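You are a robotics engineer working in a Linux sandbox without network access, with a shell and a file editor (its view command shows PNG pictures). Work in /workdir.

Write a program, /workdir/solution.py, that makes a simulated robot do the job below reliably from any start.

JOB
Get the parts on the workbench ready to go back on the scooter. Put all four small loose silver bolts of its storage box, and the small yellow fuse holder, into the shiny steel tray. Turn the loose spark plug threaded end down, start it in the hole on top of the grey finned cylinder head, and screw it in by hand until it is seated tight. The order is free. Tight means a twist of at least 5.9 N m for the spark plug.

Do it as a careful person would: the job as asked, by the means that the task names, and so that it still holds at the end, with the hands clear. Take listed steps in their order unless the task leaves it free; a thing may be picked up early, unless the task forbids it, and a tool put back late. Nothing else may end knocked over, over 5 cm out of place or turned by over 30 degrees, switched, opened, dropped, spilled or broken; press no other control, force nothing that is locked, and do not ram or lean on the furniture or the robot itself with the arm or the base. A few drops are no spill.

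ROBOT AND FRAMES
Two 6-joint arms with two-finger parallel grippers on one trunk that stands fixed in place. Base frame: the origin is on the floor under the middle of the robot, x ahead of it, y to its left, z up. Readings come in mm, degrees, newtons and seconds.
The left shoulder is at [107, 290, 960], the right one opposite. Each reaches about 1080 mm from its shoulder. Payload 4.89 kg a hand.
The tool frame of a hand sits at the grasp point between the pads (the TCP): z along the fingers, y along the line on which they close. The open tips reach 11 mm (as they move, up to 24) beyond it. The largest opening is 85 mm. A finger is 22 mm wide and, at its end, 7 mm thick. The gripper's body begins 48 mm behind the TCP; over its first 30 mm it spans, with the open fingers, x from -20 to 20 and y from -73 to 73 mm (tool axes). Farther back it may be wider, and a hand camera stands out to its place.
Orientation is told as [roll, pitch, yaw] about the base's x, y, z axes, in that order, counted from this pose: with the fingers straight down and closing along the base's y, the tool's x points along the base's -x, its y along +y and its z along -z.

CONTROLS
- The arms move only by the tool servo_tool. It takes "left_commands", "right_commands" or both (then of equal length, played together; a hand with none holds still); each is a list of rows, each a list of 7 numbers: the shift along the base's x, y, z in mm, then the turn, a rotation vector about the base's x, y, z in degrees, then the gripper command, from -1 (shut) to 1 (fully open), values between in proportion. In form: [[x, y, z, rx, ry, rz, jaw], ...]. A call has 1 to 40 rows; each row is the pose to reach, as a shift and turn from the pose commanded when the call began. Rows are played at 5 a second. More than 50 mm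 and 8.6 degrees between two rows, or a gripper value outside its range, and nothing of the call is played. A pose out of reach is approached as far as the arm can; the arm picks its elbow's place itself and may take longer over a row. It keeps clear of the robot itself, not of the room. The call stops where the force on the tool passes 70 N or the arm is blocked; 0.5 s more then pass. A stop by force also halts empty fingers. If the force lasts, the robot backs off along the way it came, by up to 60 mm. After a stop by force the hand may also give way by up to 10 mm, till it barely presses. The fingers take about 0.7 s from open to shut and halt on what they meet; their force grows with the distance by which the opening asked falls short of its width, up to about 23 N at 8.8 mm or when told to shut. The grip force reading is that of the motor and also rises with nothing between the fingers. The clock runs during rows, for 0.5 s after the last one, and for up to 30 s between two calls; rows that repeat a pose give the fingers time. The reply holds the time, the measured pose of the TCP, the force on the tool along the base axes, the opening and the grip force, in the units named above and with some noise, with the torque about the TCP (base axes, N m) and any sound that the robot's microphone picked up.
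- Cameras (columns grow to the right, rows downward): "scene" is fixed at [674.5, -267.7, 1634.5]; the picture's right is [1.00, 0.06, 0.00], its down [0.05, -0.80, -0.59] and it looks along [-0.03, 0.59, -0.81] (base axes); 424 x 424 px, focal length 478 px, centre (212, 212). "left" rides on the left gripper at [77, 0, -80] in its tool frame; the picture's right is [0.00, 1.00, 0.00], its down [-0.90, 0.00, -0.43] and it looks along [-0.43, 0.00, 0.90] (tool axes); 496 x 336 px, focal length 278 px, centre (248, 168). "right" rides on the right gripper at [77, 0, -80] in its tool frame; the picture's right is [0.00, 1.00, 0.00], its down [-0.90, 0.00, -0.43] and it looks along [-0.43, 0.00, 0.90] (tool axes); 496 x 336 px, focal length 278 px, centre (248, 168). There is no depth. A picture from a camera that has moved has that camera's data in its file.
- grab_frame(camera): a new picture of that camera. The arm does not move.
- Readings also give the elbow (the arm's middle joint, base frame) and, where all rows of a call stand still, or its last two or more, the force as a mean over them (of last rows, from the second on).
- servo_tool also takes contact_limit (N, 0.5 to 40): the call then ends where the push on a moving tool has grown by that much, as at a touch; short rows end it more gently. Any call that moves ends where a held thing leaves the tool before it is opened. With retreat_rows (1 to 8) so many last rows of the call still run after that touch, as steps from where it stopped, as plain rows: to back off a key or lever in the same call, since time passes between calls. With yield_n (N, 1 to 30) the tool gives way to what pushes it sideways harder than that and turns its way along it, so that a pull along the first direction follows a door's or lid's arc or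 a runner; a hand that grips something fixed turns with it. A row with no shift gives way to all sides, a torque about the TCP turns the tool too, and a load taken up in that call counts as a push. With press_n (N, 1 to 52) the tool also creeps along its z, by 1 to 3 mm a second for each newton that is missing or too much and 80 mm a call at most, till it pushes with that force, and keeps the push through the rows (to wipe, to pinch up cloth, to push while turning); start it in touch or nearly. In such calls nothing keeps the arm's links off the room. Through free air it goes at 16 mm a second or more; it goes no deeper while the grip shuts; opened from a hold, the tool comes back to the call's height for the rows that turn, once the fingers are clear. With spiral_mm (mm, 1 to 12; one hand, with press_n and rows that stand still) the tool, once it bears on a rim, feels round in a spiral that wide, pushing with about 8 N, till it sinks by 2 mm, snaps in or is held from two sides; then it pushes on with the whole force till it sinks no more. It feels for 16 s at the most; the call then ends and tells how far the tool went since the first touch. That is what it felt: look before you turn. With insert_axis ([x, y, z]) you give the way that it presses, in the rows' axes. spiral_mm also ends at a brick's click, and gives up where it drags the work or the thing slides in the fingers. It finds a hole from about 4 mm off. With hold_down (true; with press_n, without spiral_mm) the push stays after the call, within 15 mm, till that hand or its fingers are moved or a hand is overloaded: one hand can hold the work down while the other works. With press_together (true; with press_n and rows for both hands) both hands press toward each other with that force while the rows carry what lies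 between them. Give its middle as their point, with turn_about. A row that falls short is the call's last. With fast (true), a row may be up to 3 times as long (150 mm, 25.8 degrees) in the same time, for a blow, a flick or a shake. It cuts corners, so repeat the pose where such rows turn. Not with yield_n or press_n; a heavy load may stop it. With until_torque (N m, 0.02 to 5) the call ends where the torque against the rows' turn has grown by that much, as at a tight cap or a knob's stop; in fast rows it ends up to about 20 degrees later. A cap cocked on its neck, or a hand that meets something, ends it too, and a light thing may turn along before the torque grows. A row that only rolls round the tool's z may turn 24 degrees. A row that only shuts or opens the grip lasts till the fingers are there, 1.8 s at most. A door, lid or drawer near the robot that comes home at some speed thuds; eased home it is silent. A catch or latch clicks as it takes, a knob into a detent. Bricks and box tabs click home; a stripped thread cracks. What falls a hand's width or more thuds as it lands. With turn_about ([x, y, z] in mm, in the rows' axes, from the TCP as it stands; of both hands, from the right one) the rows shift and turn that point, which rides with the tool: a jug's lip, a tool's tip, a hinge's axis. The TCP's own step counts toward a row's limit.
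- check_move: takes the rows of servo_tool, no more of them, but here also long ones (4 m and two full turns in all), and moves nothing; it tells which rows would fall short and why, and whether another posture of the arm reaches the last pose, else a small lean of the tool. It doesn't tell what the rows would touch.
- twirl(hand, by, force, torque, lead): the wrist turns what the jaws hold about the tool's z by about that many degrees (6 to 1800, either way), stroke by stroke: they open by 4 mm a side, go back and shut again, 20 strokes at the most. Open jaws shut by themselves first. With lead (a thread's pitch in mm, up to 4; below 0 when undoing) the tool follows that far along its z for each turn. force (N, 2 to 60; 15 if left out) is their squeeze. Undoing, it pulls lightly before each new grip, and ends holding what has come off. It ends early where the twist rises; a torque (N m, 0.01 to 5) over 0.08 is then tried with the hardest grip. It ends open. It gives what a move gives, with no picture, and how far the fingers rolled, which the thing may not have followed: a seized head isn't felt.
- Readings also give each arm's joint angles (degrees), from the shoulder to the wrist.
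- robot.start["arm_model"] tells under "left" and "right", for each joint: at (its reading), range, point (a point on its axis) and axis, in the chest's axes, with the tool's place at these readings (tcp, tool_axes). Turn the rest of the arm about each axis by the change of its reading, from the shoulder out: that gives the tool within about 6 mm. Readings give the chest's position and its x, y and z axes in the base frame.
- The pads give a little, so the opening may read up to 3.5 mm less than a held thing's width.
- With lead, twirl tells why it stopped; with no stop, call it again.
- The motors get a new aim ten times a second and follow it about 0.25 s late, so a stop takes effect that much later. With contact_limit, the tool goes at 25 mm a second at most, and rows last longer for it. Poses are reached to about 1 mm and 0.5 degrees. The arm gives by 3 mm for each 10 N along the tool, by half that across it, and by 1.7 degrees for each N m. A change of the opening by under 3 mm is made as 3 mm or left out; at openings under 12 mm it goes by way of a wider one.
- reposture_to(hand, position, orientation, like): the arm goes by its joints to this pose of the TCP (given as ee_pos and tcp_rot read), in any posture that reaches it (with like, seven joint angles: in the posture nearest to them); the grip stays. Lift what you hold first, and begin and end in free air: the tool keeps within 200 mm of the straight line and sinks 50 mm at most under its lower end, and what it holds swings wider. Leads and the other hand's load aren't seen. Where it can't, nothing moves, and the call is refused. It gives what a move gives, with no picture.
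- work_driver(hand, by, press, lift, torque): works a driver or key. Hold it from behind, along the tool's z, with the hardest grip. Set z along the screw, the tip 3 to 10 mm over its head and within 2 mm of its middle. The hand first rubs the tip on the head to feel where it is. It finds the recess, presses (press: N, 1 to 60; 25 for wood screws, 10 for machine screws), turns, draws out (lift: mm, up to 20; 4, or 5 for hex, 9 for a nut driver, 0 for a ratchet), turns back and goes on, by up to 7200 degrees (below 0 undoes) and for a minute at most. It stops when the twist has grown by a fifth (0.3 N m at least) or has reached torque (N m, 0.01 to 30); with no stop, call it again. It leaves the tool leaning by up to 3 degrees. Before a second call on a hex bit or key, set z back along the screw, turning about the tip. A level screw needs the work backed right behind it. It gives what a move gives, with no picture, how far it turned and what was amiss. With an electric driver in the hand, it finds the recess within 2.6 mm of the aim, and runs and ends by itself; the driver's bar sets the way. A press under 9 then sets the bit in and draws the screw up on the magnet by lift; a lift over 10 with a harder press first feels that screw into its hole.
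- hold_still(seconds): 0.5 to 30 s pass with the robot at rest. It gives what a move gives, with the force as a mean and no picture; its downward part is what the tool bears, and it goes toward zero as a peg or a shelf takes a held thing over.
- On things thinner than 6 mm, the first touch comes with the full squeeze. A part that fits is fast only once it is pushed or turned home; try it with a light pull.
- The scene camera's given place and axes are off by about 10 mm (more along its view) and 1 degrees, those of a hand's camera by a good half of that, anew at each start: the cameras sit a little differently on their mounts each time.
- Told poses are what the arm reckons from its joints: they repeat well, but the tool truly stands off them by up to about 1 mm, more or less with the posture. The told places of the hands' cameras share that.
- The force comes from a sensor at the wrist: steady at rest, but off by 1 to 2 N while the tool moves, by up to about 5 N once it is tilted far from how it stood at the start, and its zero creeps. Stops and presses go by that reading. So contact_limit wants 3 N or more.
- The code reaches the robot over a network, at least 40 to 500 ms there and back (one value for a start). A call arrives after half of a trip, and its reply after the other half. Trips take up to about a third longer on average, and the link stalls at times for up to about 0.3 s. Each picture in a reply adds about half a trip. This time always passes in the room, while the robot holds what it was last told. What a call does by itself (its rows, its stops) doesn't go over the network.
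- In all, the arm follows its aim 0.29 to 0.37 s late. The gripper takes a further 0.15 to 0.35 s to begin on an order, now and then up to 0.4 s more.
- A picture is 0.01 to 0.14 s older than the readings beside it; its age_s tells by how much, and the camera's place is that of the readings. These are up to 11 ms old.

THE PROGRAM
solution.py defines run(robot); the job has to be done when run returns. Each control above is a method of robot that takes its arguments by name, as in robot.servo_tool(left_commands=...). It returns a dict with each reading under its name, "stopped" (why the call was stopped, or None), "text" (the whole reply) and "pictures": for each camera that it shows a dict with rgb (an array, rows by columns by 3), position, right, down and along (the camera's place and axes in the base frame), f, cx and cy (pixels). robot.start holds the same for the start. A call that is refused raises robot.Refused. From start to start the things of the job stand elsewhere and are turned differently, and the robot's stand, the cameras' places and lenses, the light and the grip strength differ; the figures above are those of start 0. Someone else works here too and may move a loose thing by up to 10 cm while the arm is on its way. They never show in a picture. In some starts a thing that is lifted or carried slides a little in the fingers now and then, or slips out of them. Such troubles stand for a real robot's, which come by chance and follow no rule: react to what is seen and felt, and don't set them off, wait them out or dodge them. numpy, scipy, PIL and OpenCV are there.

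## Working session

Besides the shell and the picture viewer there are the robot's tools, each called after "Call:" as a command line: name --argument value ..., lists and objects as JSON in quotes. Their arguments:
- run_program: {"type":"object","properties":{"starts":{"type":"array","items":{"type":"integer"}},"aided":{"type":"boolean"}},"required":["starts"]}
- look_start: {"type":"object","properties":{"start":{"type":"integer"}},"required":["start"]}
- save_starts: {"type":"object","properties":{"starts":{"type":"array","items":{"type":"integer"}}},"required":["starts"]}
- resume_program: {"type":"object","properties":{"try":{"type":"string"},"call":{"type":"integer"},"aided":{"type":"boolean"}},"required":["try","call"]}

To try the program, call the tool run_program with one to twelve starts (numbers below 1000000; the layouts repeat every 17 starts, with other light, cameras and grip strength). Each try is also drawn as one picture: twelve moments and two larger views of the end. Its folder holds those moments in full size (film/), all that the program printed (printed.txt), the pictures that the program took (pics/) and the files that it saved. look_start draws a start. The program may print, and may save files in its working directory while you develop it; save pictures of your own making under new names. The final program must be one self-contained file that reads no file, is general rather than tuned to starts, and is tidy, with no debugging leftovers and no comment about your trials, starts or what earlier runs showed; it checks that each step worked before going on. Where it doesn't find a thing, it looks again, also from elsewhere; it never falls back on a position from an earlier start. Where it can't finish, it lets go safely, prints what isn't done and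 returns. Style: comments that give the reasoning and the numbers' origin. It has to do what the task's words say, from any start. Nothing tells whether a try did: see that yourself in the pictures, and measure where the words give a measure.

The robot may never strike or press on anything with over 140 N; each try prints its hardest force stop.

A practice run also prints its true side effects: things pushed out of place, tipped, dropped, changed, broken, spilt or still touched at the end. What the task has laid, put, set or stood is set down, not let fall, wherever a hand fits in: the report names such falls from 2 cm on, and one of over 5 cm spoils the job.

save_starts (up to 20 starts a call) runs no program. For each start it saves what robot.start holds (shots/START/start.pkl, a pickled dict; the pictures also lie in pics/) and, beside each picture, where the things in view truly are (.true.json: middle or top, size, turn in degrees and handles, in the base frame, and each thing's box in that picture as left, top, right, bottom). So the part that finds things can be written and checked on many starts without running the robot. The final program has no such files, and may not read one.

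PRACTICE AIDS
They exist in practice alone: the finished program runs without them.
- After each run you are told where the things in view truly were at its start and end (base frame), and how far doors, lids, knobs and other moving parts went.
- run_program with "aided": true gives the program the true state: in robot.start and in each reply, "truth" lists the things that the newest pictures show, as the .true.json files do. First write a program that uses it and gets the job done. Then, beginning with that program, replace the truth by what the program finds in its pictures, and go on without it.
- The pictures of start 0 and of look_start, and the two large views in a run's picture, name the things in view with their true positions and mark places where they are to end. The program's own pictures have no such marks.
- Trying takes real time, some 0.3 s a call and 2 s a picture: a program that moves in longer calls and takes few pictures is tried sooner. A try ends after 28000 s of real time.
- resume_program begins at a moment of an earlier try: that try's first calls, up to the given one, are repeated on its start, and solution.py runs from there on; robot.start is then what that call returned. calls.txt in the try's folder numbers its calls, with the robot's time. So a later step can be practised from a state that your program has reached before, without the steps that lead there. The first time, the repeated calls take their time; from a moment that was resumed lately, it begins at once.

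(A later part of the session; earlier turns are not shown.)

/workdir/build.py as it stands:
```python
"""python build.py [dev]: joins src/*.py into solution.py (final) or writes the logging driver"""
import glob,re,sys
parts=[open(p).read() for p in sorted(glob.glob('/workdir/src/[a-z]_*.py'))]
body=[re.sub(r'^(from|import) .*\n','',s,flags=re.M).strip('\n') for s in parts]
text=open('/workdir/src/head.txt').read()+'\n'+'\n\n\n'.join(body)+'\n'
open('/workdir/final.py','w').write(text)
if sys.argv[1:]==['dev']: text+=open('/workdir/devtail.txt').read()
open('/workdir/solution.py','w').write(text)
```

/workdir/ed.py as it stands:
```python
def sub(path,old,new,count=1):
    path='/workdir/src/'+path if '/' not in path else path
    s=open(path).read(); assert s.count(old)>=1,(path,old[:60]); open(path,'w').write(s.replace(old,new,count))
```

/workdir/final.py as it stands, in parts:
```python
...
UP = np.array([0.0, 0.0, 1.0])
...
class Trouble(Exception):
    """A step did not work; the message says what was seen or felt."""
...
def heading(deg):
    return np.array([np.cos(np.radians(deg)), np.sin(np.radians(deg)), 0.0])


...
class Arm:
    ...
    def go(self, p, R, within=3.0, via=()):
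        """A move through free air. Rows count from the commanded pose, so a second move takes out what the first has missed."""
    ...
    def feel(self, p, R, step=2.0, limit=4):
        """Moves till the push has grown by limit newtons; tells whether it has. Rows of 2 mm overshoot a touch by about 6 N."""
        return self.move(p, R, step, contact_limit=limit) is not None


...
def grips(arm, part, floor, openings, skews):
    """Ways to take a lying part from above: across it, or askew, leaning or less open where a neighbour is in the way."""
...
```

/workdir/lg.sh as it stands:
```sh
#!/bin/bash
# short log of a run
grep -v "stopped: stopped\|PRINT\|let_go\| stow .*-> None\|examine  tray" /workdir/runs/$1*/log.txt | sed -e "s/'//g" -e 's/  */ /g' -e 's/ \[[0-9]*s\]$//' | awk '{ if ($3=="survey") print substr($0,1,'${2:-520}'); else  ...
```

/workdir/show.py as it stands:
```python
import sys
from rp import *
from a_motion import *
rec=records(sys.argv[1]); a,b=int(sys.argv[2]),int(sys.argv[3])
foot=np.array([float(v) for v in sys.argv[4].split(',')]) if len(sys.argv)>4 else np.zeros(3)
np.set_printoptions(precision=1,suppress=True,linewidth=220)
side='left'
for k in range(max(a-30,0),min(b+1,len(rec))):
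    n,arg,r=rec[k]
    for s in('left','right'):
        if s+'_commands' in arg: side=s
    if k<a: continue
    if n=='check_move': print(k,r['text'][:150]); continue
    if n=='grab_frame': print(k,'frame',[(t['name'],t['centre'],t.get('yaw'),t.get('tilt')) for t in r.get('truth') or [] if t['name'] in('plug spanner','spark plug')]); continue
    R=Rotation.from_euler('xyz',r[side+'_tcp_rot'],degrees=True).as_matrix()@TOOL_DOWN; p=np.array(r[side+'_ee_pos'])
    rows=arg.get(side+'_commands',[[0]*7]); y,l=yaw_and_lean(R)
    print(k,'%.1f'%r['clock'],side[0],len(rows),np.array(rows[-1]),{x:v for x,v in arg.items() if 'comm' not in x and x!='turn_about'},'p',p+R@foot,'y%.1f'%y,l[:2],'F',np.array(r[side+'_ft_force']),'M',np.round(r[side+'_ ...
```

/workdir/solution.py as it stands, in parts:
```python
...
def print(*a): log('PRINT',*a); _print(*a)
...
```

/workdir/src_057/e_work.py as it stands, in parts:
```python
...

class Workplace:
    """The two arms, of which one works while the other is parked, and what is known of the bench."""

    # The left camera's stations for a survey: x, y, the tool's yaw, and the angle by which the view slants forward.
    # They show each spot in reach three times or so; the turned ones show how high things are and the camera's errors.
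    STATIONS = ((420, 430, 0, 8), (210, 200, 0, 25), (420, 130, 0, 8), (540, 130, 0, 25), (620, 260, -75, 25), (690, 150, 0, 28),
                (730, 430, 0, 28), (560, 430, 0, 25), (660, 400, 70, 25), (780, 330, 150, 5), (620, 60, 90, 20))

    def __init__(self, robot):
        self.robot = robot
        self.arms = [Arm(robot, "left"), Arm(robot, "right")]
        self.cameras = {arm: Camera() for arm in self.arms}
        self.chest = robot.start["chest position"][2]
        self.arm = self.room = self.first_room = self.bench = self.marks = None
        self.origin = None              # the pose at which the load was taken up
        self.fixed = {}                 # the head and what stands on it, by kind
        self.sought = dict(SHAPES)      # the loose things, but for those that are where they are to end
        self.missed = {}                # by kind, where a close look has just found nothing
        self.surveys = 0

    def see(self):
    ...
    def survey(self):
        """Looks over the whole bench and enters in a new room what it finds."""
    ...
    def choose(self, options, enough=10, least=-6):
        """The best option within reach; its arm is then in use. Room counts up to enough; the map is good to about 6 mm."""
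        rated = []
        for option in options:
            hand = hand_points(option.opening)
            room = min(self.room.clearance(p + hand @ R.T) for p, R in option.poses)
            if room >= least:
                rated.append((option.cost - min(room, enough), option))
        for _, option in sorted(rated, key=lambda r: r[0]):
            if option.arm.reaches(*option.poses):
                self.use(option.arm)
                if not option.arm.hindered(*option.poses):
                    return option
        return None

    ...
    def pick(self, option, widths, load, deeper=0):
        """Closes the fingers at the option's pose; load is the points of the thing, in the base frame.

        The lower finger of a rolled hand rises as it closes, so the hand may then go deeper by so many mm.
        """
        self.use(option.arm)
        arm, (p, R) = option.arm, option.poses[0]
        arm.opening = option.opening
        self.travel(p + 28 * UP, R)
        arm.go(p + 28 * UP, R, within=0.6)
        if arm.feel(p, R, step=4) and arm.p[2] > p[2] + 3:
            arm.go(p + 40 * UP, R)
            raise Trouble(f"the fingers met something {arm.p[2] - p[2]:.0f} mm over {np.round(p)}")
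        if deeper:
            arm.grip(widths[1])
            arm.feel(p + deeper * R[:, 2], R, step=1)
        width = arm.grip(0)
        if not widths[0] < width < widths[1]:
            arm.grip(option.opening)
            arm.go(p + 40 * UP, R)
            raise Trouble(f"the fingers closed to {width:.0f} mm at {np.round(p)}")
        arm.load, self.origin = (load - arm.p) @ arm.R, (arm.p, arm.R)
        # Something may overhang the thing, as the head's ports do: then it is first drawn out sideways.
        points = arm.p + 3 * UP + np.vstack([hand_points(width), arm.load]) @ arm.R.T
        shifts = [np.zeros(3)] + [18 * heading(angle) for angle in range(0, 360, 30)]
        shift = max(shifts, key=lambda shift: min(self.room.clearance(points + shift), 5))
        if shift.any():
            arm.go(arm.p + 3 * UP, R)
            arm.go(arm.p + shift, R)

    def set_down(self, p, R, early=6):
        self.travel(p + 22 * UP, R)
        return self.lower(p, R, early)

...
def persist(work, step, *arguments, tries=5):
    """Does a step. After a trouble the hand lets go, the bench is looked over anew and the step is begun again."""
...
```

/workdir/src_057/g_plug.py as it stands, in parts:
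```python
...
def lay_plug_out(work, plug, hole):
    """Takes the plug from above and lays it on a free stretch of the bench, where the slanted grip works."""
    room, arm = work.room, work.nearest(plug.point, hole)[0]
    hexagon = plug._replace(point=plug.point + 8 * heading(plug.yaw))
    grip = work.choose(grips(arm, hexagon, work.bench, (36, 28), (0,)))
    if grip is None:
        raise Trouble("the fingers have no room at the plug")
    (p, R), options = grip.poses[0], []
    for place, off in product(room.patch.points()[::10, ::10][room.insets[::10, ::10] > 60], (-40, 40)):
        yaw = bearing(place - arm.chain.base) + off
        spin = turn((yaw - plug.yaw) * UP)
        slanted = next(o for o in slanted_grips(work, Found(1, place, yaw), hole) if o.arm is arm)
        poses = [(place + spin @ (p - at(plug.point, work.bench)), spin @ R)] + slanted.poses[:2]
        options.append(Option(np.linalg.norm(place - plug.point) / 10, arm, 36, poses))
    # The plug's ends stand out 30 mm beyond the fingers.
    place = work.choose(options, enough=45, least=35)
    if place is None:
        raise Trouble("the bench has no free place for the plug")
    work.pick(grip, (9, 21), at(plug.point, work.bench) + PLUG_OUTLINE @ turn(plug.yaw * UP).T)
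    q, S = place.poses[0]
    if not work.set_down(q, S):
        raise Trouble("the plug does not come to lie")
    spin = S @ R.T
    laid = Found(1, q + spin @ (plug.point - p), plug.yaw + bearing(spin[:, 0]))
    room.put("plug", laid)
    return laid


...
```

```bash
cd /workdir && python - <<'E'
from ed import sub
sub('e_work.py','''class Workplace:
''','''def alike(option, other):
    """Whether an option puts the fingers where the other does, or wider apart."""
    (p, R), (q, S) = option.poses[0], other.poses[0]
    tips = np.linalg.norm(p + 24 * R[:, 2] - q - 24 * S[:, 2])
    return option.opening >= other.opening and tips < 8 and abs(R[:, 1] @ S[:, 1]) > np.cos(np.radians(20))


class Workplace:
''')
sub('e_work.py','''        self.surveys = 0
''','''        self.bumped = []                # the options at which the fingers have met something
        self.surveys = 0
''')
sub('e_work.py','''                rated.append((option.cost - min(room, enough), option))
''','''                # What has failed comes last, whatever the map says.
                rated.append((option.cost - min(room, enough) + 30 * sum(alike(option, other) for other in self.bumped), option))
''')
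sub('e_work.py','''        if arm.feel(p, R, step=4) and arm.p[2] > p[2] + 3:
            arm.go(p + 40 * UP, R)
            raise Trouble(f"the fingers met something {arm.p[2] - p[2]:.0f} mm over {np.round(p)}")
''','''        if arm.feel(p, R, step=4) and (short := arm.p[2] - p[2]) > 3:
            self.bumped.append(option)
            arm.go(p + 40 * UP, R)
            raise Trouble(f"the fingers met something {short:.0f} mm over {np.round(p)}")
''')
sub('g_plug.py','''    hexagon = plug._replace(point=plug.point + 8 * heading(plug.yaw))
    grip = work.choose(grips(arm, hexagon, work.bench, (36, 28), (0,)))
''','''    # The ceramic is 10 mm wide and the hexagon 18, so the fingers need less room at the first.
    ceramic, hexagon = (plug._replace(point=plug.point + u * heading(plug.yaw)) for u in (-14, 8))
    grip = work.choose([*grips(arm, ceramic, work.bench, (26, 17), (0,)), *grips(arm, hexagon, work.bench, (36, 26), (0,))])
''')
sub('g_plug.py','''    work.pick(grip, (9, 21),''','''    work.pick(grip, (8, 21),''')
sub('g_plug.py','''    if not work.set_down(q, S):
''','''    if not work.set_down(q, S, early=18):                       # it touches early if it has slid or tilted in the fingers
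''')
E
cat testtail.txt | head -40; cat devlog.py; sed -n 100,116p runs/057_start509/calls.txt
```

```text
def _run(robot):
    work = Workplace(robot)
    work.fixed["head"] = Found(1, np.array([750.3, 69.5, 897.5]), 0)
    del work.sought["plug"]
    work.survey()
    work.fix("standing plug", work.fixed["head"].point)
    last = Tightening(*persist(work, run_down, work.fixed["head"].point, tries=2))
    last.home = Found(1, np.array([840, 356.5, 810.]), 90)
    persist(work, last.advance)
    print("twist", last.twist)
    stand_clear(work)
    print(truth("plug spanner"))
"""dev only: logs calls of the job's methods with their results"""
import sys,time,pickle,traceback,numpy as np
sys.path.insert(0,'/workdir/src')
np.set_printoptions(precision=1,suppress=True,linewidth=200)
OUT=open('log.txt','w'); REC=open('rec.pkl','wb'); STATE={'clock':0,'truth':{}, 'n':0}
def log(*a): print('%6.1f #%d'%(STATE['clock'],STATE['n']),*a,file=OUT,flush=True)
class Spy:
    def __init__(s,robot): s.r=robot; s.start=robot.start; s.Refused=robot.Refused; s.note(robot.start); pickle.dump(('start',{},robot.start),REC)
    def note(s,rep):
        STATE['clock']=rep.get('clock',STATE['clock']); STATE['rep']=rep
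        T=rep.get('truth') or []
        for name in {t['name'] for t in T}: STATE['truth'][name]=[t for t in T if t['name']==name]
        if rep.get('stopped'): log('   stopped:',rep['stopped'][:70])
        for l in rep.get('text','').split('\n'):
            if 'sound' in l.lower() or 'heard' in l.lower(): log('   ',l[:150])
    def __getattr__(s,name):
        f=getattr(s.r,name)
        def g(**k):
            rep=f(**k); STATE['n']+=1; s.note(rep); pickle.dump((name,k,rep),REC); REC.flush(); return rep
        return g
def short(x):
    if hasattr(x,'_fields') and 'poses' in x._fields:
        from a_motion import yaw_and_lean
        y,l=yaw_and_lean(x.poses[0][1]); return f'Opt({x.cost:.1f} {x.arm.side} {x.opening:.0f} {x.poses[0][0]} yaw {y:.0f} lean {l[:2]})'
    if hasattr(x,'_fields') and 'foot' in x._fields: return f'Hold({x.axes[:,0]*100} {x.foot})'
    if hasattr(x,'_fields') and 'score' not in x._fields: return 'shape%d'%x.radius
    if hasattr(x,'_fields'): return f'F({x.score:.2f} {x.point} {x.yaw if x.yaw is None else round(x.yaw)})'
    if isinstance(x,np.ndarray): return str(x) if x.size<=3 else ''
    if isinstance(x,(tuple,list)): return '('+','.join(short(v) for v in x[:6])+')'
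    if isinstance(x,(str,int,bool,type(None))): return str(x)
    if isinstance(x,float): return '%.1f'%x
    return ''
def trace(owner,*names):
    for name in names:
        def make(f,name):
            def g(*a,**k):
                t=time.process_time()
                try: r=f(*a,**k)
                except Exception as e: log(name,' '.join(short(x) for x in a),'!!',type(e).__name__,e); raise
                log(name,' '.join(short(x) for x in a),'->',short(r),'[%.0fs]'%(time.process_time()-t)); return r
            return g
        setattr(owner,name,make(getattr(owner,name),name))
def truth(name): return [(t['centre'],t['yaw'],t['tilt']) for t in STATE['truth'].get(name,[])]
100 158.5 s servo_tool
101 159.7 s servo_tool
102 160.8 s hold_still
103 161.7 s servo_tool
104 162.8 s servo_tool
105 164.6 s servo_tool
106 165.8 s servo_tool
107 166.8 s hold_still
108 167.7 s servo_tool
109 169.0 s servo_tool
110 169.9 s servo_tool
111 170.9 s servo_tool
112 174.2 s servo_tool
113 175.1 s servo_tool
114 177.1 s servo_tool
115 178.2 s hold_still
116 178.2 s grab_frame
```

```bash
cd /workdir && python - <<'E'
from ed import sub
sub('e_work.py','''                # What has failed comes last, whatever the map says.
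                rated.append((option.cost - min(room, enough) + 30 * sum(alike(option, other) for other in self.bumped), option))
''','''                bumps = sum(alike(option, other) for other in self.bumped)      # such come last, whatever the map says
                rated.append((option.cost - min(room, enough) + 30 * bumps, option))
''')
E
python build.py dev; cat >> solution.py <<'E'


def _run(robot):
    work = Workplace(robot)
    work.survey()
    print(persist(work, start_plug, tries=2))
E
```

```text
(no output)
```

Call:
resume_program --try "057_start509" --call 112 --aided true

```text
start 509: the program ran to its end; ended at 394 s after 137 calls; force stops 0; side effects: none; picture: runs/059_start509/film.png
truly, at the start (base frame, mm): box bolt middle [400.0, -257.0, 807.0], turned -93.0 degrees; parts tray middle [481.0, -109.0, 812.0], turned -5.0 degrees; box bolt middle [370.0, -177.0, 807.0], turned -96.0 degrees; box bolt middle [390.0, 33.0, 811.0], turned -148.0 degrees; box bolt middle [461.0, 293.0, 811.0], turned -62.0 degrees; fuse holder middle [376.0, 113.0, 806.0], turned -165.0 degrees; cylinder head middle [700.0, -80.0, 849.0], turned -90.0 degrees; drive case cover middle [600.0, 169.0, 813.0], turned -90.0 degrees; scooter battery middle [720.0, -300.0, 850.0], turned -15.0 degrees; 8 mm T-wrench middle [615.0, -352.0, 806.0], turned 0.0 degrees; plug spanner middle [790.0, 207.0, 811.0], turned 0.0 degrees; motor oil bottle middle [960.0, 260.0, 911.0], turned -80.0 degrees; spark plug middle [466.0, -20.0, 808.0], turned -90.0 degrees; air box lid middle [930.0, -370.0, 871.0], turned -90.0 degrees; funnel middle [940.0, 100.0, 862.0], turned -90.0 degrees
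truly, at the end (base frame, mm): box bolt middle [400.0, -257.0, 807.0], turned -93.0 degrees; parts tray middle [481.0, -109.0, 812.0], turned -5.0 degrees; box bolt middle [370.0, -177.0, 807.0], turned -96.0 degrees; box bolt middle [390.0, 33.0, 811.0], turned -148.0 degrees; box bolt middle [461.0, 293.0, 811.0], turned -62.0 degrees; fuse holder middle [376.0, 113.0, 806.0], turned -165.0 degrees; cylinder head middle [700.0, -80.0, 849.0], turned -90.0 degrees; spark plug middle [700.0, -80.0, 930.0], turned 109.0 degrees; scooter battery middle [720.0, -300.0, 850.0], turned -15.0 degrees; drive case cover middle [600.0, 169.0, 813.0], turned -90.0 degrees; measuring jug middle [940.0, -100.0, 872.0], turned -90.0 degrees; plug spanner middle [790.0, 207.0, 811.0], turned 0.0 degrees; 8 mm T-wrench middle [615.0, -352.0, 806.0], turned 0.0 degrees; funnel middle [940.0, 100.0, 862.0], turned -90.0 degrees; air box lid middle [930.0, -370.0, 871.0], turned -90.0 degrees; air filter box middle [930.0, -350.0, 825.0], turned -90.0 degrees
truly, parts that move: left bench drawer slides from 0 (shut) to 340 (open) mm: 0 at the start, 0 to 0 on the way, 0 at the end
[700.5 -80.4 897.8]
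```

```bash
cd /workdir && ./lg.sh 059_start509; python show.py 059_start509 80 118
```

```text
 261.4 #71 survey 799.8353213186988 [(head, F(1.03 [700.5 -80. 897.8] 0)), (tray, F(1.04 [ 481. -109.5 824.8] 175)), (spanner, F(1.21 [790. 206.5 810.8] 90)), (fuse, F(0.94 [392. 117. 809.8] 194)), (plug, F(1.10 [467.5 -24.5 808.8] -1)), (bolt, F(0.89 [390.3 30.5 808.8] None)), (bolt, F(0.89 [ 370.1 -177.7 808.8] 91)), (bolt, F(0.75 [461.7 289.4 808.8] None)), (bolt, F(0.84 [ 400.5 -258.1 808.8] 93))]
 312.1 #85 sight_hole (,,) [700.5 -80. 897.8] -> ([700.5 -80.4 898. ],0.2)
 317.1 #89 examine plug F(1.10 [467.5 -24.5 808.8] -1) -> F(1.23 [468. -24.5 808.8] -1)
 330.4 #96 pick Opt(5.7 right 17 [460.2 -24.4 828. ] yaw -1 lean [-15. 0.3]) (8,21) -> None
 341.3 #105 lower [472.3 58.8 828. ] 18 -> True
 341.3 #105 lay_plug_out F(1.23 [468. -24.5 808.8] -1) [700.5 -80.4 897.8] -> F(1.00 [480. 60. 808.8] 9)
 346.6 #111 examine plug F(1.00 [480. 60. 808.8] 9) -> F(1.22 [480.5 60.5 808.8] 8)
 364.4 #119 pick Opt(7.3 right 30 [455.6 57. 825. ] yaw -172 lean [44.6 6.3]) (8,13) -> None
 376.0 #126 stand_up Hold([70.6 -0.1 70.8] [29.1 0. 53.1]) ([689.3 -93. 980.9],) -> None
 390.6 #134 start_thread [700.5 -80.4 897.8] Hold([70.6 -0.1 70.8] [29.1 0. 53.1]) -> True
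 393.8 #137 END
80 frame [('spark plug', [466.0, -25.0, 808.0], -91.0, 90), ('plug spanner', [790.0, 207.0, 811.0], 0.0, 94)]
81 every row is in reach
82 310.1 r 16 [   0.6    0.7   -0.     0.     0.3 -120.4    1. ] {} p [700.2 -79.7 980.3] y-92.5 [ 0.2 -0. ] F [-0.2  0.3  0.6] M [-0.04, -0.03, 0.0] w 84.8 
83 311.0 r 1 [ 0.3  0.3 -0.   0.   0.2  0.5  1. ] {} p [700.4 -79.7 980.5] y-91.9 [-0.2  0.3] F [-0.1 -0.2  0.4] M [0.03, -0.01, 0.0] w 84.8 
84 312.1 r 1 [0 0 0 0 0 0 0] {'seconds': 0.5} p [700.3 -79.7 980.4] y-91.9 [-0.2  0.3] F [0.  0.  0.3] M [0.01, 0.01, 0.0] w 84.8 
85 frame [('spark plug', [466.0, -25.0, 808.0], -91.0, 90), ('plug spanner', [790.0, 207.0, 811.0], 0.0, 94)]
86 every row is in reach
87 316.1 r 12 [-242.    55.4  -71.1   -0.1   -0.4   90.9    1. ] {} p [458.2 -23.8 909.4] y-0.8 [0.1 0.1] F [-0.2  0.6  0.2] M [-0.08, -0.03, 0.01] w 84.8 
88 317.1 r 1 [0 0 0 0 0 0 0] {'seconds': 0.5} p [458.6 -23.9 909.2] y-0.8 [-0.1  0.1] F [0.  0.  0.2] M [0.0, 0.01, 0.0] w 84.8 
89 frame [('spark plug', [466.0, -25.0, 808.0], -91.0, 90), ('plug spanner', [790.0, 207.0, 811.0], 0.0, 94)]
90 every row is in reach
91 every row is in reach
92 325.0 r 2 [  1.6  -0.5 -23.2   0.1  14.9  -0.2  -0.6] {} p [460.1 -24.6 886.3] y-1.2 [-14.9   0.5] F [ 0.4 -0.8  0.7] M [0.11, 0.06, -0.03] w 16.8 
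93 325.9 r 1 [  0.1   0.2 -30.3  -0.2   0.1   0.3  -0.6] {} p [460.3 -24.6 856. ] y-0.8 [-15.2  -0.1] F [ 0.  -0.7  0.9] M [0.11, 0.0, -0.04] w 16.8 
94 326.8 r 1 [-0.1  0.2 -0.   0.3 -0.2 -0.3 -0.6] {} p [460.3 -24.  856.1] y-1.2 [-14.9   0.5] F [-0.2 -0.6  0.8] M [0.1, -0.03, -0.04] w 16.8 
95 329.1 r 8 [ -0.1  -0.4 -28.1  -0.2   0.1   0.3  -0.6] {'contact_limit': 4} p [460.1 -24.4 827.9] y-0.8 [-14.6   0.2] F [-0.6 -0.9  1. ] M [0.13, -0.08, -0.05] w 16.8 
96 330.4 r 1 [ 0.  0.  0.  0.  0.  0. -1.] {} p [460.1 -24.5 827.9] y-0.8 [-14.6   0.2] F [-0.6 -1.   1.4] M [0.12, -0.1, -0.04] w 10.4 
97 331.5 r 1 [ 0.  0. 20.  0.  0. -0. -1.] {} p [460.2 -24.7 847.9] y-0.8 [-14.6   0.2] F [-0.2 -0.8  0. ] M [0.13, 0.01, -0.05] w 10.4 
98 332.6 r 2 [12.1 83.5  2.1 -0.   0.4  9.6 -1. ] {} p [471.4  59.2 849.9] y8.9 [-15.   -2.4] F [-0.1 -0.9  0.1] M [0.14, 0.0, -0.06] w 10.4 
99 333.5 r 1 [ 0.9 -0.4  0.1  0.  -0.2 -0.1 -1. ] {} p [472.5  58.6 849.8] y8.8 [-14.9  -2.3] F [-0.3 -0.9  0.2] M [0.13, -0.03, -0.05] w 10.4 
100 335.0 r 4 [ -0.2   0.2 -13.8   0.   -0.1   0.   -1. ] {'contact_limit': 4} p [472.7  58.8 835.7] y8.7 [-14.7  -2.5] F [-0.4 -1.1  0.2] M [0.16, -0.06, -0.04] w 10.4 
101 337.1 r 7 [ -0.4   0.  -13.7   0.2   0.1   0.1  -1. ] {'contact_limit': 4} p [472.6  59.  826.8] y8.8 [-15.   -2.3] F [-0.4 -0.8  0.5] M [0.12, -0.05, -0.04] w 10.4 STOP
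102 338.2 r 1 [0 0 0 0 0 0 0] {'seconds': 0.5} p [472.7  59.  826.7] y8.8 [-15.   -2.3] F [-0.3 -0.6  0.4] M [0.08, -0.04, -0.03] w 10.4 
103 339.1 r 1 [ 0.   0.   1.5  0.  -0.2  0.  -1. ] {} p [472.6  59.1 828.1] y8.8 [-15.   -2.3] F [-0.4 -0.9  0.1] M [0.1, -0.03, -0.04] w 10.4 
104 340.4 r 1 [ 0.   0.   0.   0.   0.   0.  -0.4] {} p [472.3  58.9 828. ] y8.8 [-14.5  -2.1] F [-0.5 -1.   0.6] M [0.15, -0.04, -0.04] w 22.8 
105 341.3 r 1 [ 0.   0.  45.  -0.1  0.3  0.  -0.4] {} p [472.4  58.8 872.8] y8.7 [-14.7  -2.6] F [-0.3 -1.1  0.2] M [0.16, -0.01, -0.07] w 22.8 
106 every row is in reach
107 342.7 r 1 [ 0.   0.  10.   0.  -0.   0.  -0.4] {} p [472.2  58.6 883.4] y8.7 [-14.8  -2.6] F [-0.4 -0.8  0.1] M [0.12, -0.01, -0.05] w 22.8 
108 343.8 r 2 [ -1.3  -0.   25.9   2.6 -14.8   0.1  -0.4] {} p [471.2  58.3 909.4] y8.8 [-0.3  0.2] F [ 0.5  0.5 -0.1] M [-0.06, 0.1, -0.01] w 22.8 
109 345.5 r 1 [0. 0. 0. 0. 0. 0. 1.] {} p [470.9  58.4 909.5] y8.8 [-0.1  0.2] F [ 0.1 -0.1 -0.1] M [0.02, 0.02, -0.01] w 85.2 
110 346.6 r 1 [0 0 0 0 0 0 0] {'seconds': 0.5} p [470.9  58.4 909.4] y8.8 [-0.1  0.2] F [-0.1  0.2  0. ] M [-0.03, 0.0, -0.01] w 85.2 
111 frame [('spark plug', [478.0, 60.0, 808.0], -82.0, 90), ('plug spanner', [790.0, 207.0, 811.0], 0.0, 94)]
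112 every row is in reach
113 356.4 r 26 [-13.7  -1.3 -41.6 -53.7 -17.5 151.8  -0.3] {} p [457.4  57.5 867.9] y169.6 [39.8  5.8] F [-0.1  2.2 -0.9] M [-0.25, -0.11, -0.15] w 30.4 
114 357.7 r 3 [ -1.8  -0.5  -4.9 -11.9  -6.5  13.4  -0.3] {} p [455.7  56.7 862.2] y-172.1 [44.8  6.1] F [-0.6  2.1 -0.6] M [-0.24, -0.13, -0.16] w 30.4 
115 358.6 r 1 [-0.1  0.3 -9.2  0.1  0.2  0.1 -0.3] {} p [456.2  57.6 853.2] y-172.2 [44.8  6. ] F [-0.9  2.1 -0.9] M [-0.22, -0.21, -0.17] w 30.4 
116 359.5 r 1 [-0.6 -0.6 -0.2  0.1  0.2  0.2 -0.3] {} p [455.4  56.5 853.3] y-171.8 [44.3  6.6] F [-0.5  2.2 -0.8] M [-0.24, -0.15, -0.16] w 30.4 
117 360.4 r 1 [ 0.2  0.5 -0.3 -0.2 -0.2 -0.3 -0.3] {} p [455.4  56.5 853.2] y-171.8 [44.3  6.6] F [-0.6  2.2 -0.9] M [-0.24, -0.17, -0.17] w 30.4 
118 362.7 r 8 [  0.2   0.5 -28.2  -0.2  -0.2  -0.3  -0.3] {'contact_limit': 4} p [455.7  57.4 824.6] y-172.0 [44.7  6.2] F [-1.   2.7 -0.4] M [-0.27, -0.17, -0.22] w 30.4 
```

```bash
cd /workdir && python build.py dev
```

```text
(no output)
```

Call:
run_program --starts '[512,513,514,515,516,520,526,528,533,537,543,545]' --aided true

```text
start 512: the program ran to its end; ended at 1318 s after 743 calls; force stops 0; side effects: none; picture: runs/060_start512/film.png
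truly, at the start (base frame, mm): box bolt middle [450.0, -207.0, 807.0], turned -93.0 degrees; parts tray middle [550.0, -120.0, 812.0], turned -90.0 degrees; box bolt middle [420.0, -127.0, 807.0], turned -96.0 degrees; box bolt middle [532.0, 63.0, 811.0], turned -63.0 degrees; box bolt middle [523.0, 240.0, 811.0], turned -27.0 degrees; fuse holder middle [362.0, 91.0, 806.0], turned -15.0 degrees; cylinder head middle [750.0, -30.0, 849.0], turned -90.0 degrees; drive case cover middle [650.0, 219.0, 813.0], turned -90.0 degrees; 8 mm T-wrench middle [665.0, -302.0, 806.0], turned 0.0 degrees; spark plug middle [516.0, 30.0, 808.0], turned -90.0 degrees; scooter battery middle [770.0, -250.0, 850.0], turned -15.0 degrees; plug spanner middle [840.0, 257.0, 811.0], turned 0.0 degrees
truly, at the end (base frame, mm): box bolt middle [566.0, -164.0, 811.0], turned 88.0 degrees; parts tray middle [550.0, -120.0, 812.0], turned -90.0 degrees; box bolt middle [530.0, -164.0, 811.0], turned 89.0 degrees; box bolt middle [566.0, -81.0, 815.0], turned -13.0 degrees; box bolt middle [566.0, -120.0, 815.0], turned -14.0 degrees; fuse holder middle [532.0, -102.0, 810.0], turned -91.0 degrees; cylinder head middle [750.0, -30.0, 849.0], turned -90.0 degrees
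truly, parts that move: left bench drawer slides from 0 (shut) to 340 (open) mm: 0 at the start, 0 to 0 on the way, 0 at the end
Trouble: it slipped out of the left hand at [836. 255. 853.]
Trouble: it slipped out of the left hand at [837. 286. 894.]
The plug is tight with 7.7 N m; the last degrees were turned with the plug spanner.
With the fuse: the fingers closed to 0 mm at [341.  97. 826.]
The job is done.

start 513: the program ran to its end; ended at 1306 s after 613 calls; force stops 0; side effects: none; picture: runs/060_start513/film.png
truly, at the start (base frame, mm): box bolt middle [500.0, -257.0, 807.0], turned -93.0 degrees; parts tray middle [600.0, -170.0, 812.0], turned -90.0 degrees; box bolt middle [470.0, -177.0, 807.0], turned -96.0 degrees; box bolt middle [702.0, -153.0, 811.0], turned -160.0 degrees; box bolt middle [532.0, 227.0, 811.0], turned -22.0 degrees; fuse holder middle [454.0, -57.0, 806.0], turned -23.0 degrees; cylinder head middle [800.0, -80.0, 849.0], turned -90.0 degrees; drive case cover middle [700.0, 169.0, 813.0], turned -90.0 degrees; spark plug middle [566.0, -20.0, 808.0], turned -90.0 degrees; 8 mm T-wrench middle [715.0, -352.0, 806.0], turned 0.0 degrees; scooter battery middle [820.0, -300.0, 850.0], turned -15.0 degrees; plug spanner middle [890.0, 207.0, 811.0], turned 0.0 degrees
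truly, at the end (base frame, mm): box bolt middle [619.0, -131.0, 811.0], turned 91.0 degrees; parts tray middle [600.0, -170.0, 812.0], turned -90.0 degrees; box bolt middle [619.0, -212.0, 811.0], turned -179.0 degrees; box bolt middle [579.0, -213.0, 815.0], turned -174.0 degrees; box bolt middle [612.0, -172.0, 815.0], turned 0.0 degrees; fuse holder middle [582.0, -152.0, 810.0], turned -90.0 degrees; cylinder head middle [800.0, -80.0, 849.0], turned -90.0 degrees
truly, parts that move: left bench drawer slides from 0 (shut) to 340 (open) mm: 0 at the start, 0 to 0 on the way, 0 at the end
Trouble: the plug's thread does not take
The plug is tight with 7.3 N m; the last degrees were turned with the plug spanner.
The job is done.

start 514: the program ran to its end; ended at 1039 s after 525 calls; force stops 0; side effects: none; picture: runs/060_start514/film.png
truly, at the start (base frame, mm): box bolt middle [450.0, -207.0, 807.0], turned -93.0 degrees; parts tray middle [577.0, -92.0, 812.0], turned -177.0 degrees; box bolt middle [420.0, -127.0, 807.0], turned -96.0 degrees; box bolt middle [512.0, 128.0, 811.0], turned 52.0 degrees; box bolt middle [555.0, 221.0, 811.0], turned 156.0 degrees; fuse holder middle [365.0, -166.0, 806.0], turned -82.0 degrees; cylinder head middle [750.0, -30.0, 849.0], turned -90.0 degrees; drive case cover middle [650.0, 219.0, 813.0], turned -90.0 degrees; scooter battery middle [770.0, -250.0, 850.0], turned -15.0 degrees; 8 mm T-wrench middle [665.0, -302.0, 806.0], turned 0.0 degrees; spark plug middle [516.0, 30.0, 808.0], turned -90.0 degrees
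truly, at the end (base frame, mm): box bolt middle [537.0, -110.0, 810.0], turned -124.0 degrees; parts tray middle [577.0, -92.0, 812.0], turned -177.0 degrees; box bolt middle [532.0, -76.0, 811.0], turned 3.0 degrees; box bolt middle [575.0, -110.0, 810.0], turned 177.0 degrees; box bolt middle [617.0, -108.0, 815.0], turned 165.0 degrees; fuse holder middle [595.0, -72.0, 810.0], turned -176.0 degrees; cylinder head middle [750.0, -30.0, 849.0], turned -90.0 degrees
truly, parts that move: left bench drawer slides from 0 (shut) to 340 (open) mm: 0 at the start, 0 to 0 on the way, 0 at the end
The plug is tight with 7.6 N m; the last degrees were turned with the plug spanner.
With the bolt: the fingers closed to 0 mm at [514. 130. 826.]
The job is done.

start 515: the program ran to its end; ended at 897 s after 489 calls; force stops 0; side effects: none; picture: runs/060_start515/film.png
truly, at the start (base frame, mm): box bolt middle [400.0, -57.0, 807.0], turned -93.0 degrees; parts tray middle [411.0, -168.0, 812.0], turned 25.0 degrees; box bolt middle [370.0, 23.0, 807.0], turned -96.0 degrees; box bolt middle [308.0, 92.0, 811.0], turned 159.0 degrees; box bolt middle [409.0, 20.0, 811.0], turned -148.0 degrees; fuse holder middle [370.0, 161.0, 806.0], turned -171.0 degrees; cylinder head middle [700.0, 120.0, 849.0], turned -90.0 degrees; 8 mm T-wrench middle [615.0, -152.0, 806.0], turned 0.0 degrees; scooter battery middle [720.0, -100.0, 850.0], turned -15.0 degrees; spark plug middle [466.0, 180.0, 808.0], turned -90.0 degrees; drive case cover middle [600.0, 369.0, 813.0], turned -90.0 degrees; air box lid middle [930.0, -170.0, 871.0], turned -90.0 degrees; air filter box middle [930.0, -150.0, 825.0], turned -90.0 degrees; new air filter middle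 [910.0, -400.0, 810.0], turned -82.0 degrees; plug spanner middle [790.0, 407.0, 811.0], turned 0.0 degrees
truly, at the end (base frame, mm): box bolt middle [361.0, -169.0, 811.0], turned 23.0 degrees; parts tray middle [411.0, -168.0, 812.0], turned 25.0 degrees; box bolt middle [455.0, -167.0, 811.0], turned 24.0 degrees; box bolt middle [418.0, -187.0, 815.0], turned -148.0 degrees; box bolt middle [380.0, -203.0, 815.0], turned -57.0 degrees; fuse holder middle [423.0, -143.0, 810.0], turned -156.0 degrees; cylinder head middle [700.0, 120.0, 849.0], turned -90.0 degrees; drive case cover middle [600.0, 369.0, 813.0], turned -90.0 degrees
truly, parts that move: left bench drawer slides from 0 (shut) to 340 (open) mm: 0 at the start, 0 to 0 on the way, 0 at the end
The plug is tight with 7.2 N m; the last degrees were turned with the plug spanner.
The job is done.

start 516: the program ran to its end; ended at 979 s after 520 calls; force stops 0; side effects: none; picture: runs/060_start516/film.png
truly, at the start (base frame, mm): box bolt middle [350.0, -7.0, 807.0], turned -93.0 degrees; parts tray middle [472.0, 115.0, 812.0], turned -9.0 degrees; box bolt middle [320.0, 73.0, 807.0], turned -96.0 degrees; box bolt middle [301.0, 116.0, 811.0], turned 21.0 degrees; box bolt middle [230.0, 236.0, 811.0], turned 61.0 degrees; fuse holder middle [254.0, 153.0, 806.0], turned -66.0 degrees; cylinder head middle [650.0, 170.0, 849.0], turned -90.0 degrees; scooter battery middle [670.0, -50.0, 850.0], turned -15.0 degrees; drive case cover middle [550.0, 419.0, 813.0], turned -90.0 degrees; plug spanner middle [740.0, 457.0, 811.0], turned 0.0 degrees; 8 mm T-wrench middle [565.0, -102.0, 806.0], turned 0.0 degrees; motor oil bottle middle [910.0, 510.0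, 911.0], turned -80.0 degrees; funnel middle [890.0, 350.0, 862.0], turned -90.0 degrees; spark plug middle [416.0, 230.0, 808.0], turned -90.0 degrees; air box lid middle [880.0, -120.0, 871.0], turned -90.0 degrees; air filter box middle [880.0, -100.0, 825.0], turned -90.0 degrees
truly, at the end (base frame, mm): box bolt middle [511.0, 126.0, 811.0], turned 82.0 degrees; parts tray middle [472.0, 115.0, 812.0], turned -9.0 degrees; box bolt middle [507.0, 90.0, 811.0], turned 171.0 degrees; box bolt middle [431.0, 143.0, 815.0], turned -25.0 degrees; box bolt middle [472.0, 141.0, 815.0], turned 133.0 degrees; fuse holder middle [447.0, 101.0, 810.0], turned -8.0 degrees; cylinder head middle [650.0, 170.0, 849.0], turned -90.0 degrees; drive case cover middle [550.0, 419.0, 813.0], turned -90.0 degrees
truly, parts that move: left bench drawer slides from 0 (shut) to 340 (open) mm: 0 at the start, 0 to 0 on the way, 0 at the end
The plug is tight with 7.2 N m; the last degrees were turned with the plug spanner.
The job is done.

start 520: the program ran to its end; ended at 1066 s after 628 calls; force stops 0; side effects: none; picture: runs/060_start520/film.png
truly, at the start (base frame, mm): box bolt middle [500.0, -257.0, 807.0], turned -93.0 degrees; parts tray middle [600.0, -115.0, 812.0], turned 167.0 degrees; box bolt middle [470.0, -177.0, 807.0], turned -96.0 degrees; box bolt middle [486.0, 14.0, 811.0], turned 101.0 degrees; box bolt middle [485.0, 210.0, 811.0], turned 83.0 degrees; fuse holder middle [559.0, 51.0, 806.0], turned -59.0 degrees; cylinder head middle [800.0, -80.0, 849.0], turned -90.0 degrees; 8 mm T-wrench middle [715.0, -352.0, 806.0], turned 0.0 degrees; scooter battery middle [820.0, -300.0, 850.0], turned -15.0 degrees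; drive case cover middle [700.0, 169.0, 813.0], turned -90.0 degrees; spark plug middle [566.0, -20.0, 808.0], turned -90.0 degrees
truly, at the end (base frame, mm): box bolt middle [474.0, -65.0, 811.0], turned 169.0 degrees; parts tray middle [510.0, -94.0, 812.0], turned 167.0 degrees; box bolt middle [552.0, -90.0, 810.0], turned 40.0 degrees; box bolt middle [547.0, -117.0, 815.0], turned -48.0 degrees; box bolt middle [514.0, -74.0, 815.0], turned 4.0 degrees; fuse holder middle [486.0, -106.0, 810.0], turned -13.0 degrees; cylinder head middle [800.0, -80.0, 849.0], turned -90.0 degrees
truly, parts that move: left bench drawer slides from 0 (shut) to 340 (open) mm: 0 at the start, 0 to 0 on the way, 0 at the end
Trouble: the plug does not come to lie
The plug is tight with 7.4 N m; the last degrees were turned with the plug spanner.
The job is done.

start 526: the program ran to its end; ended at 1026 s after 541 calls; force stops 0; side effects: none; picture: runs/060_start526/film.png
truly, at the start (base frame, mm): box bolt middle [400.0, -257.0, 807.0], turned -93.0 degrees; parts tray middle [481.0, -109.0, 812.0], turned -5.0 degrees; box bolt middle [370.0, -177.0, 807.0], turned -96.0 degrees; box bolt middle [390.0, 33.0, 811.0], turned -148.0 degrees; box bolt middle [461.0, 293.0, 811.0], turned -62.0 degrees; fuse holder middle [376.0, 113.0, 806.0], turned -165.0 degrees; cylinder head middle [700.0, -80.0, 849.0], turned -90.0 degrees; drive case cover middle [600.0, 169.0, 813.0], turned -90.0 degrees; plug spanner middle [790.0, 207.0, 811.0], turned 0.0 degrees; scooter battery middle [720.0, -300.0, 850.0], turned -15.0 degrees; 8 mm T-wrench middle [615.0, -352.0, 806.0], turned 0.0 degrees; spark plug middle [466.0, -20.0, 808.0],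 turned -90.0 degrees; motor oil bottle middle [960.0, 260.0, 911.0], turned -80.0 degrees; funnel middle [940.0, 100.0, 862.0], turned -90.0 degrees
truly, at the end (base frame, mm): box bolt middle [440.0, -88.0, 810.0], turned -13.0 degrees; parts tray middle [481.0, -109.0, 812.0], turned -5.0 degrees; box bolt middle [520.0, -130.0, 811.0], turned -6.0 degrees; box bolt middle [523.0, -93.0, 815.0], turned 60.0 degrees; box bolt middle [482.0, -90.0, 815.0], turned -142.0 degrees; fuse holder middle [457.0, -125.0, 810.0], turned 175.0 degrees; cylinder head middle [700.0, -80.0, 849.0], turned -90.0 degrees; 8 mm T-wrench middle [615.0, -352.0, 806.0], turned 0.0 degrees
truly, parts that move: left bench drawer slides from 0 (shut) to 340 (open) mm: 0 at the start, 0 to 0 on the way, 0 at the end
The plug is tight with 7.2 N m; the last degrees were turned with the plug spanner.
With the bolt: the fingers closed to 0 mm at [ 400. -258.  826.]
The job is done.

start 528: the program ran to its end; ended at 912 s after 491 calls; force stops 0; side effects: none; picture: runs/060_start528/film.png
truly, at the start (base frame, mm): box bolt middle [450.0, -107.0, 807.0], turned -93.0 degrees; parts tray middle [550.0, -20.0, 812.0], turned -90.0 degrees; box bolt middle [420.0, -27.0, 807.0], turned -96.0 degrees; box bolt middle [331.0, 251.0, 811.0], turned 37.0 degrees; box bolt middle [356.0, 1.0, 811.0], turned -106.0 degrees; fuse holder middle [517.0, 269.0, 806.0], turned 89.0 degrees; cylinder head middle [750.0, 70.0, 849.0], turned -90.0 degrees; scooter battery middle [770.0, -150.0, 850.0], turned -15.0 degrees; 8 mm T-wrench middle [665.0, -202.0, 806.0], turned 0.0 degrees; spark plug middle [516.0, 130.0, 808.0], turned -90.0 degrees; drive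 case cover middle [650.0, 319.0, 813.0], turned -90.0 degrees; air box lid middle [980.0, -220.0, 871.0], turned -90.0 degrees
truly, at the end (base frame, mm): box bolt middle [568.0, -60.0, 811.0], turned -91.0 degrees; parts tray middle [550.0, -20.0, 812.0], turned -90.0 degrees; box bolt middle [533.0, -61.0, 811.0], turned -91.0 degrees; box bolt middle [564.0, -21.0, 815.0], turned 72.0 degrees; box bolt middle [568.0, 18.0, 815.0], turned -69.0 degrees; fuse holder middle [532.0, 1.0, 810.0], turned 90.0 degrees; cylinder head middle [750.0, 70.0, 849.0], turned -90.0 degrees
truly, parts that move: left bench drawer slides from 0 (shut) to 340 (open) mm: 0 at the start, 0 to 0 on the way, 0 at the end
The plug is tight with 7.2 N m; the last degrees were turned with the plug spanner.
The job is done.

start 533: the program ran to its end; ended at 1433 s after 837 calls; force stops 1, the hardest at 125 N; side effects: oil jug tipped; box bolt on the floor; oil jug was pushed out of place; picture: runs/060_start533/film.png
truly, at the start (base frame, mm): box bolt middle [350.0, -7.0, 807.0], turned -93.0 degrees; parts tray middle [472.0, 115.0, 812.0], turned -9.0 degrees; box bolt middle [320.0, 73.0, 807.0], turned -96.0 degrees; box bolt middle [301.0, 116.0, 811.0], turned 21.0 degrees; box bolt middle [230.0, 236.0, 811.0], turned 61.0 degrees; fuse holder middle [254.0, 153.0, 806.0], turned -66.0 degrees; cylinder head middle [650.0, 170.0, 849.0], turned -90.0 degrees; drive case cover middle [550.0, 419.0, 813.0], turned -90.0 degrees; plug spanner middle [740.0, 457.0, 811.0], turned 0.0 degrees; scooter battery middle [670.0, -50.0, 850.0], turned -15.0 degrees; 8 mm T-wrench middle [565.0, -102.0, 806.0], turned 0.0 degrees; spark plug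 middle [416.0, 230.0, 808.0], turned -90.0 degrees; motor oil bottle middle [910.0, 510.0, 911.0], turned -80.0 degrees; funnel middle [890.0, 350.0, 862.0], turned -90.0 degrees
truly, at the end (base frame, mm): parts tray middle [472.0, 115.0, 812.0], turned -9.0 degrees; box bolt middle [508.0, 93.0, 810.0], turned -60.0 degrees; box bolt middle [511.0, 127.0, 815.0], turned 65.0 degrees; box bolt middle [432.0, 134.0, 815.0], turned -52.0 degrees; fuse holder middle [446.0, 101.0, 810.0], turned 171.0 degrees; cylinder head middle [650.0, 170.0, 849.0], turned -90.0 degrees; drive case cover middle [550.0, 419.0, 813.0], turned -90.0 degrees
truly, parts that move: left bench drawer slides from 0 (shut) to 340 (open) mm: 0 at the start, 0 to 0 on the way, 0 at the end
Trouble: it slipped out of the left hand at [433. -19. 982.]
The plug is tight with 7.5 N m; the last degrees were turned with the plug spanner.
With the bolt: the left arm was stopped at [970.  67. 926.]: stopped in row 1 (left hand): the force on the tool passed its limit at 125 N (the readings are from after the stop); the commanded pose is now the measured one
Not done: bolts not in the tray: 1

start 537: the program ran to its end; ended at 1146 s after 632 calls; force stops 0; side effects: none; picture: runs/060_start537/film.png
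truly, at the start (base frame, mm): box bolt middle [500.0, -257.0, 807.0], turned -93.0 degrees; parts tray middle [600.0, -115.0, 812.0], turned 167.0 degrees; box bolt middle [470.0, -177.0, 807.0], turned -96.0 degrees; box bolt middle [486.0, 14.0, 811.0], turned 101.0 degrees; box bolt middle [485.0, 210.0, 811.0], turned 83.0 degrees; fuse holder middle [559.0, 51.0, 806.0], turned -59.0 degrees; cylinder head middle [800.0, -80.0, 849.0], turned -90.0 degrees; drive case cover middle [700.0, 169.0, 813.0], turned -90.0 degrees; spark plug middle [566.0, -20.0, 808.0], turned -90.0 degrees; 8 mm T-wrench middle [715.0, -352.0, 806.0], turned 0.0 degrees; scooter battery middle [820.0, -300.0, 850.0], turned -15.0 degrees; plug spanner middle [890.0, 207.0, 811.0], turned 0.0 degrees
truly, at the end (base frame, mm): box bolt middle [473.0, -55.0, 811.0], turned -13.0 degrees; parts tray middle [512.0, -82.0, 812.0], turned 165.0 degrees; box bolt middle [555.0, -74.0, 811.0], turned -15.0 degrees; box bolt middle [547.0, -108.0, 815.0], turned -63.0 degrees; box bolt middle [516.0, -62.0, 815.0], turned 0.0 degrees; fuse holder middle [484.0, -93.0, 810.0], turned 165.0 degrees; cylinder head middle [800.0, -80.0, 849.0], turned -90.0 degrees
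truly, parts that move: left bench drawer slides from 0 (shut) to 340 (open) mm: 0 at the start, 0 to 0 on the way, 0 at the end
Trouble: the fingers met something 23 mm over [553. -22. 825.]
Trouble: the fingers have no room at the plug
Trouble: the fingers met something 16 mm over [588. -21. 827.]
Trouble: the fingers met something 23 mm over [575. -21. 825.]
Trouble: the fingers met something 19 mm over [559. -22. 827.]
Not done: the plug is not started in its hole

start 543: the program ran to its end; ended at 935 s after 516 calls; force stops 0; side effects: none; picture: runs/060_start543/film.png
truly, at the start (base frame, mm): box bolt middle [400.0, -257.0, 807.0], turned -93.0 degrees; parts tray middle [481.0, -109.0, 812.0], turned -5.0 degrees; box bolt middle [370.0, -177.0, 807.0], turned -96.0 degrees; box bolt middle [390.0, 33.0, 811.0], turned -148.0 degrees; box bolt middle [461.0, 293.0, 811.0], turned -62.0 degrees; fuse holder middle [376.0, 113.0, 806.0], turned -165.0 degrees; cylinder head middle [700.0, -80.0, 849.0], turned -90.0 degrees; drive case cover middle [600.0, 169.0, 813.0], turned -90.0 degrees; scooter battery middle [720.0, -300.0, 850.0], turned -15.0 degrees; 8 mm T-wrench middle [615.0, -352.0, 806.0], turned 0.0 degrees; spark plug middle [466.0, -20.0, 808.0], turned -90.0 degrees; plug spanner middle [790.0, 207.0, 811.0], turned 0.0 degrees
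truly, at the end (base frame, mm): box bolt middle [441.0, -86.0, 811.0], turned 178.0 degrees; parts tray middle [481.0, -109.0, 812.0], turned -5.0 degrees; box bolt middle [525.0, -94.0, 811.0], turned 174.0 degrees; box bolt middle [520.0, -132.0, 815.0], turned -117.0 degrees; box bolt middle [482.0, -87.0, 815.0], turned -142.0 degrees; fuse holder middle [457.0, -123.0, 810.0], turned 175.0 degrees; cylinder head middle [700.0, -80.0, 849.0], turned -90.0 degrees; 8 mm T-wrench middle [615.0, -352.0, 806.0], turned 0.0 degrees
truly, parts that move: left bench drawer slides from 0 (shut) to 340 (open) mm: 0 at the start, 0 to 0 on the way, 0 at the end
The plug is tight with 7.7 N m; the last degrees were turned with the plug spanner.
The job is done.

start 545: the program ran to its end; ended at 974 s after 483 calls; force stops 0; side effects: none; picture: runs/060_start545/film.png
truly, at the start (base frame, mm): box bolt middle [450.0, -107.0, 807.0], turned -93.0 degrees; parts tray middle [550.0, -20.0, 812.0], turned -90.0 degrees; box bolt middle [420.0, -27.0, 807.0], turned -96.0 degrees; box bolt middle [331.0, 251.0, 811.0], turned 37.0 degrees; box bolt middle [356.0, 1.0, 811.0], turned -106.0 degrees; fuse holder middle [517.0, 269.0, 806.0], turned 89.0 degrees; cylinder head middle [750.0, 70.0, 849.0], turned -90.0 degrees; drive case cover middle [650.0, 319.0, 813.0], turned -90.0 degrees; spark plug middle [516.0, 130.0, 808.0], turned -90.0 degrees; scooter battery middle [770.0, -150.0, 850.0], turned -15.0 degrees; 8 mm T-wrench middle [665.0, -202.0, 806.0], turned 0.0 degrees; plug spanner middle [840.0, 357.0, 811.0], turned 0.0 degrees
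truly, at the end (base frame, mm): box bolt middle [567.0, -62.0, 811.0], turned 0.0 degrees; parts tray middle [550.0, -20.0, 812.0], turned -90.0 degrees; box bolt middle [531.0, -61.0, 811.0], turned 0.0 degrees; box bolt middle [566.0, -22.0, 815.0], turned 73.0 degrees; box bolt middle [568.0, 18.0, 815.0], turned -69.0 degrees; fuse holder middle [532.0, 2.0, 810.0], turned 90.0 degrees; cylinder head middle [750.0, 70.0, 849.0], turned -90.0 degrees
truly, parts that move: left bench drawer slides from 0 (shut) to 340 (open) mm: 0 at the start, 0 to 0 on the way, 0 at the end
The plug is tight with 7.2 N m; the last degrees were turned with the plug spanner.
The job is done.
```

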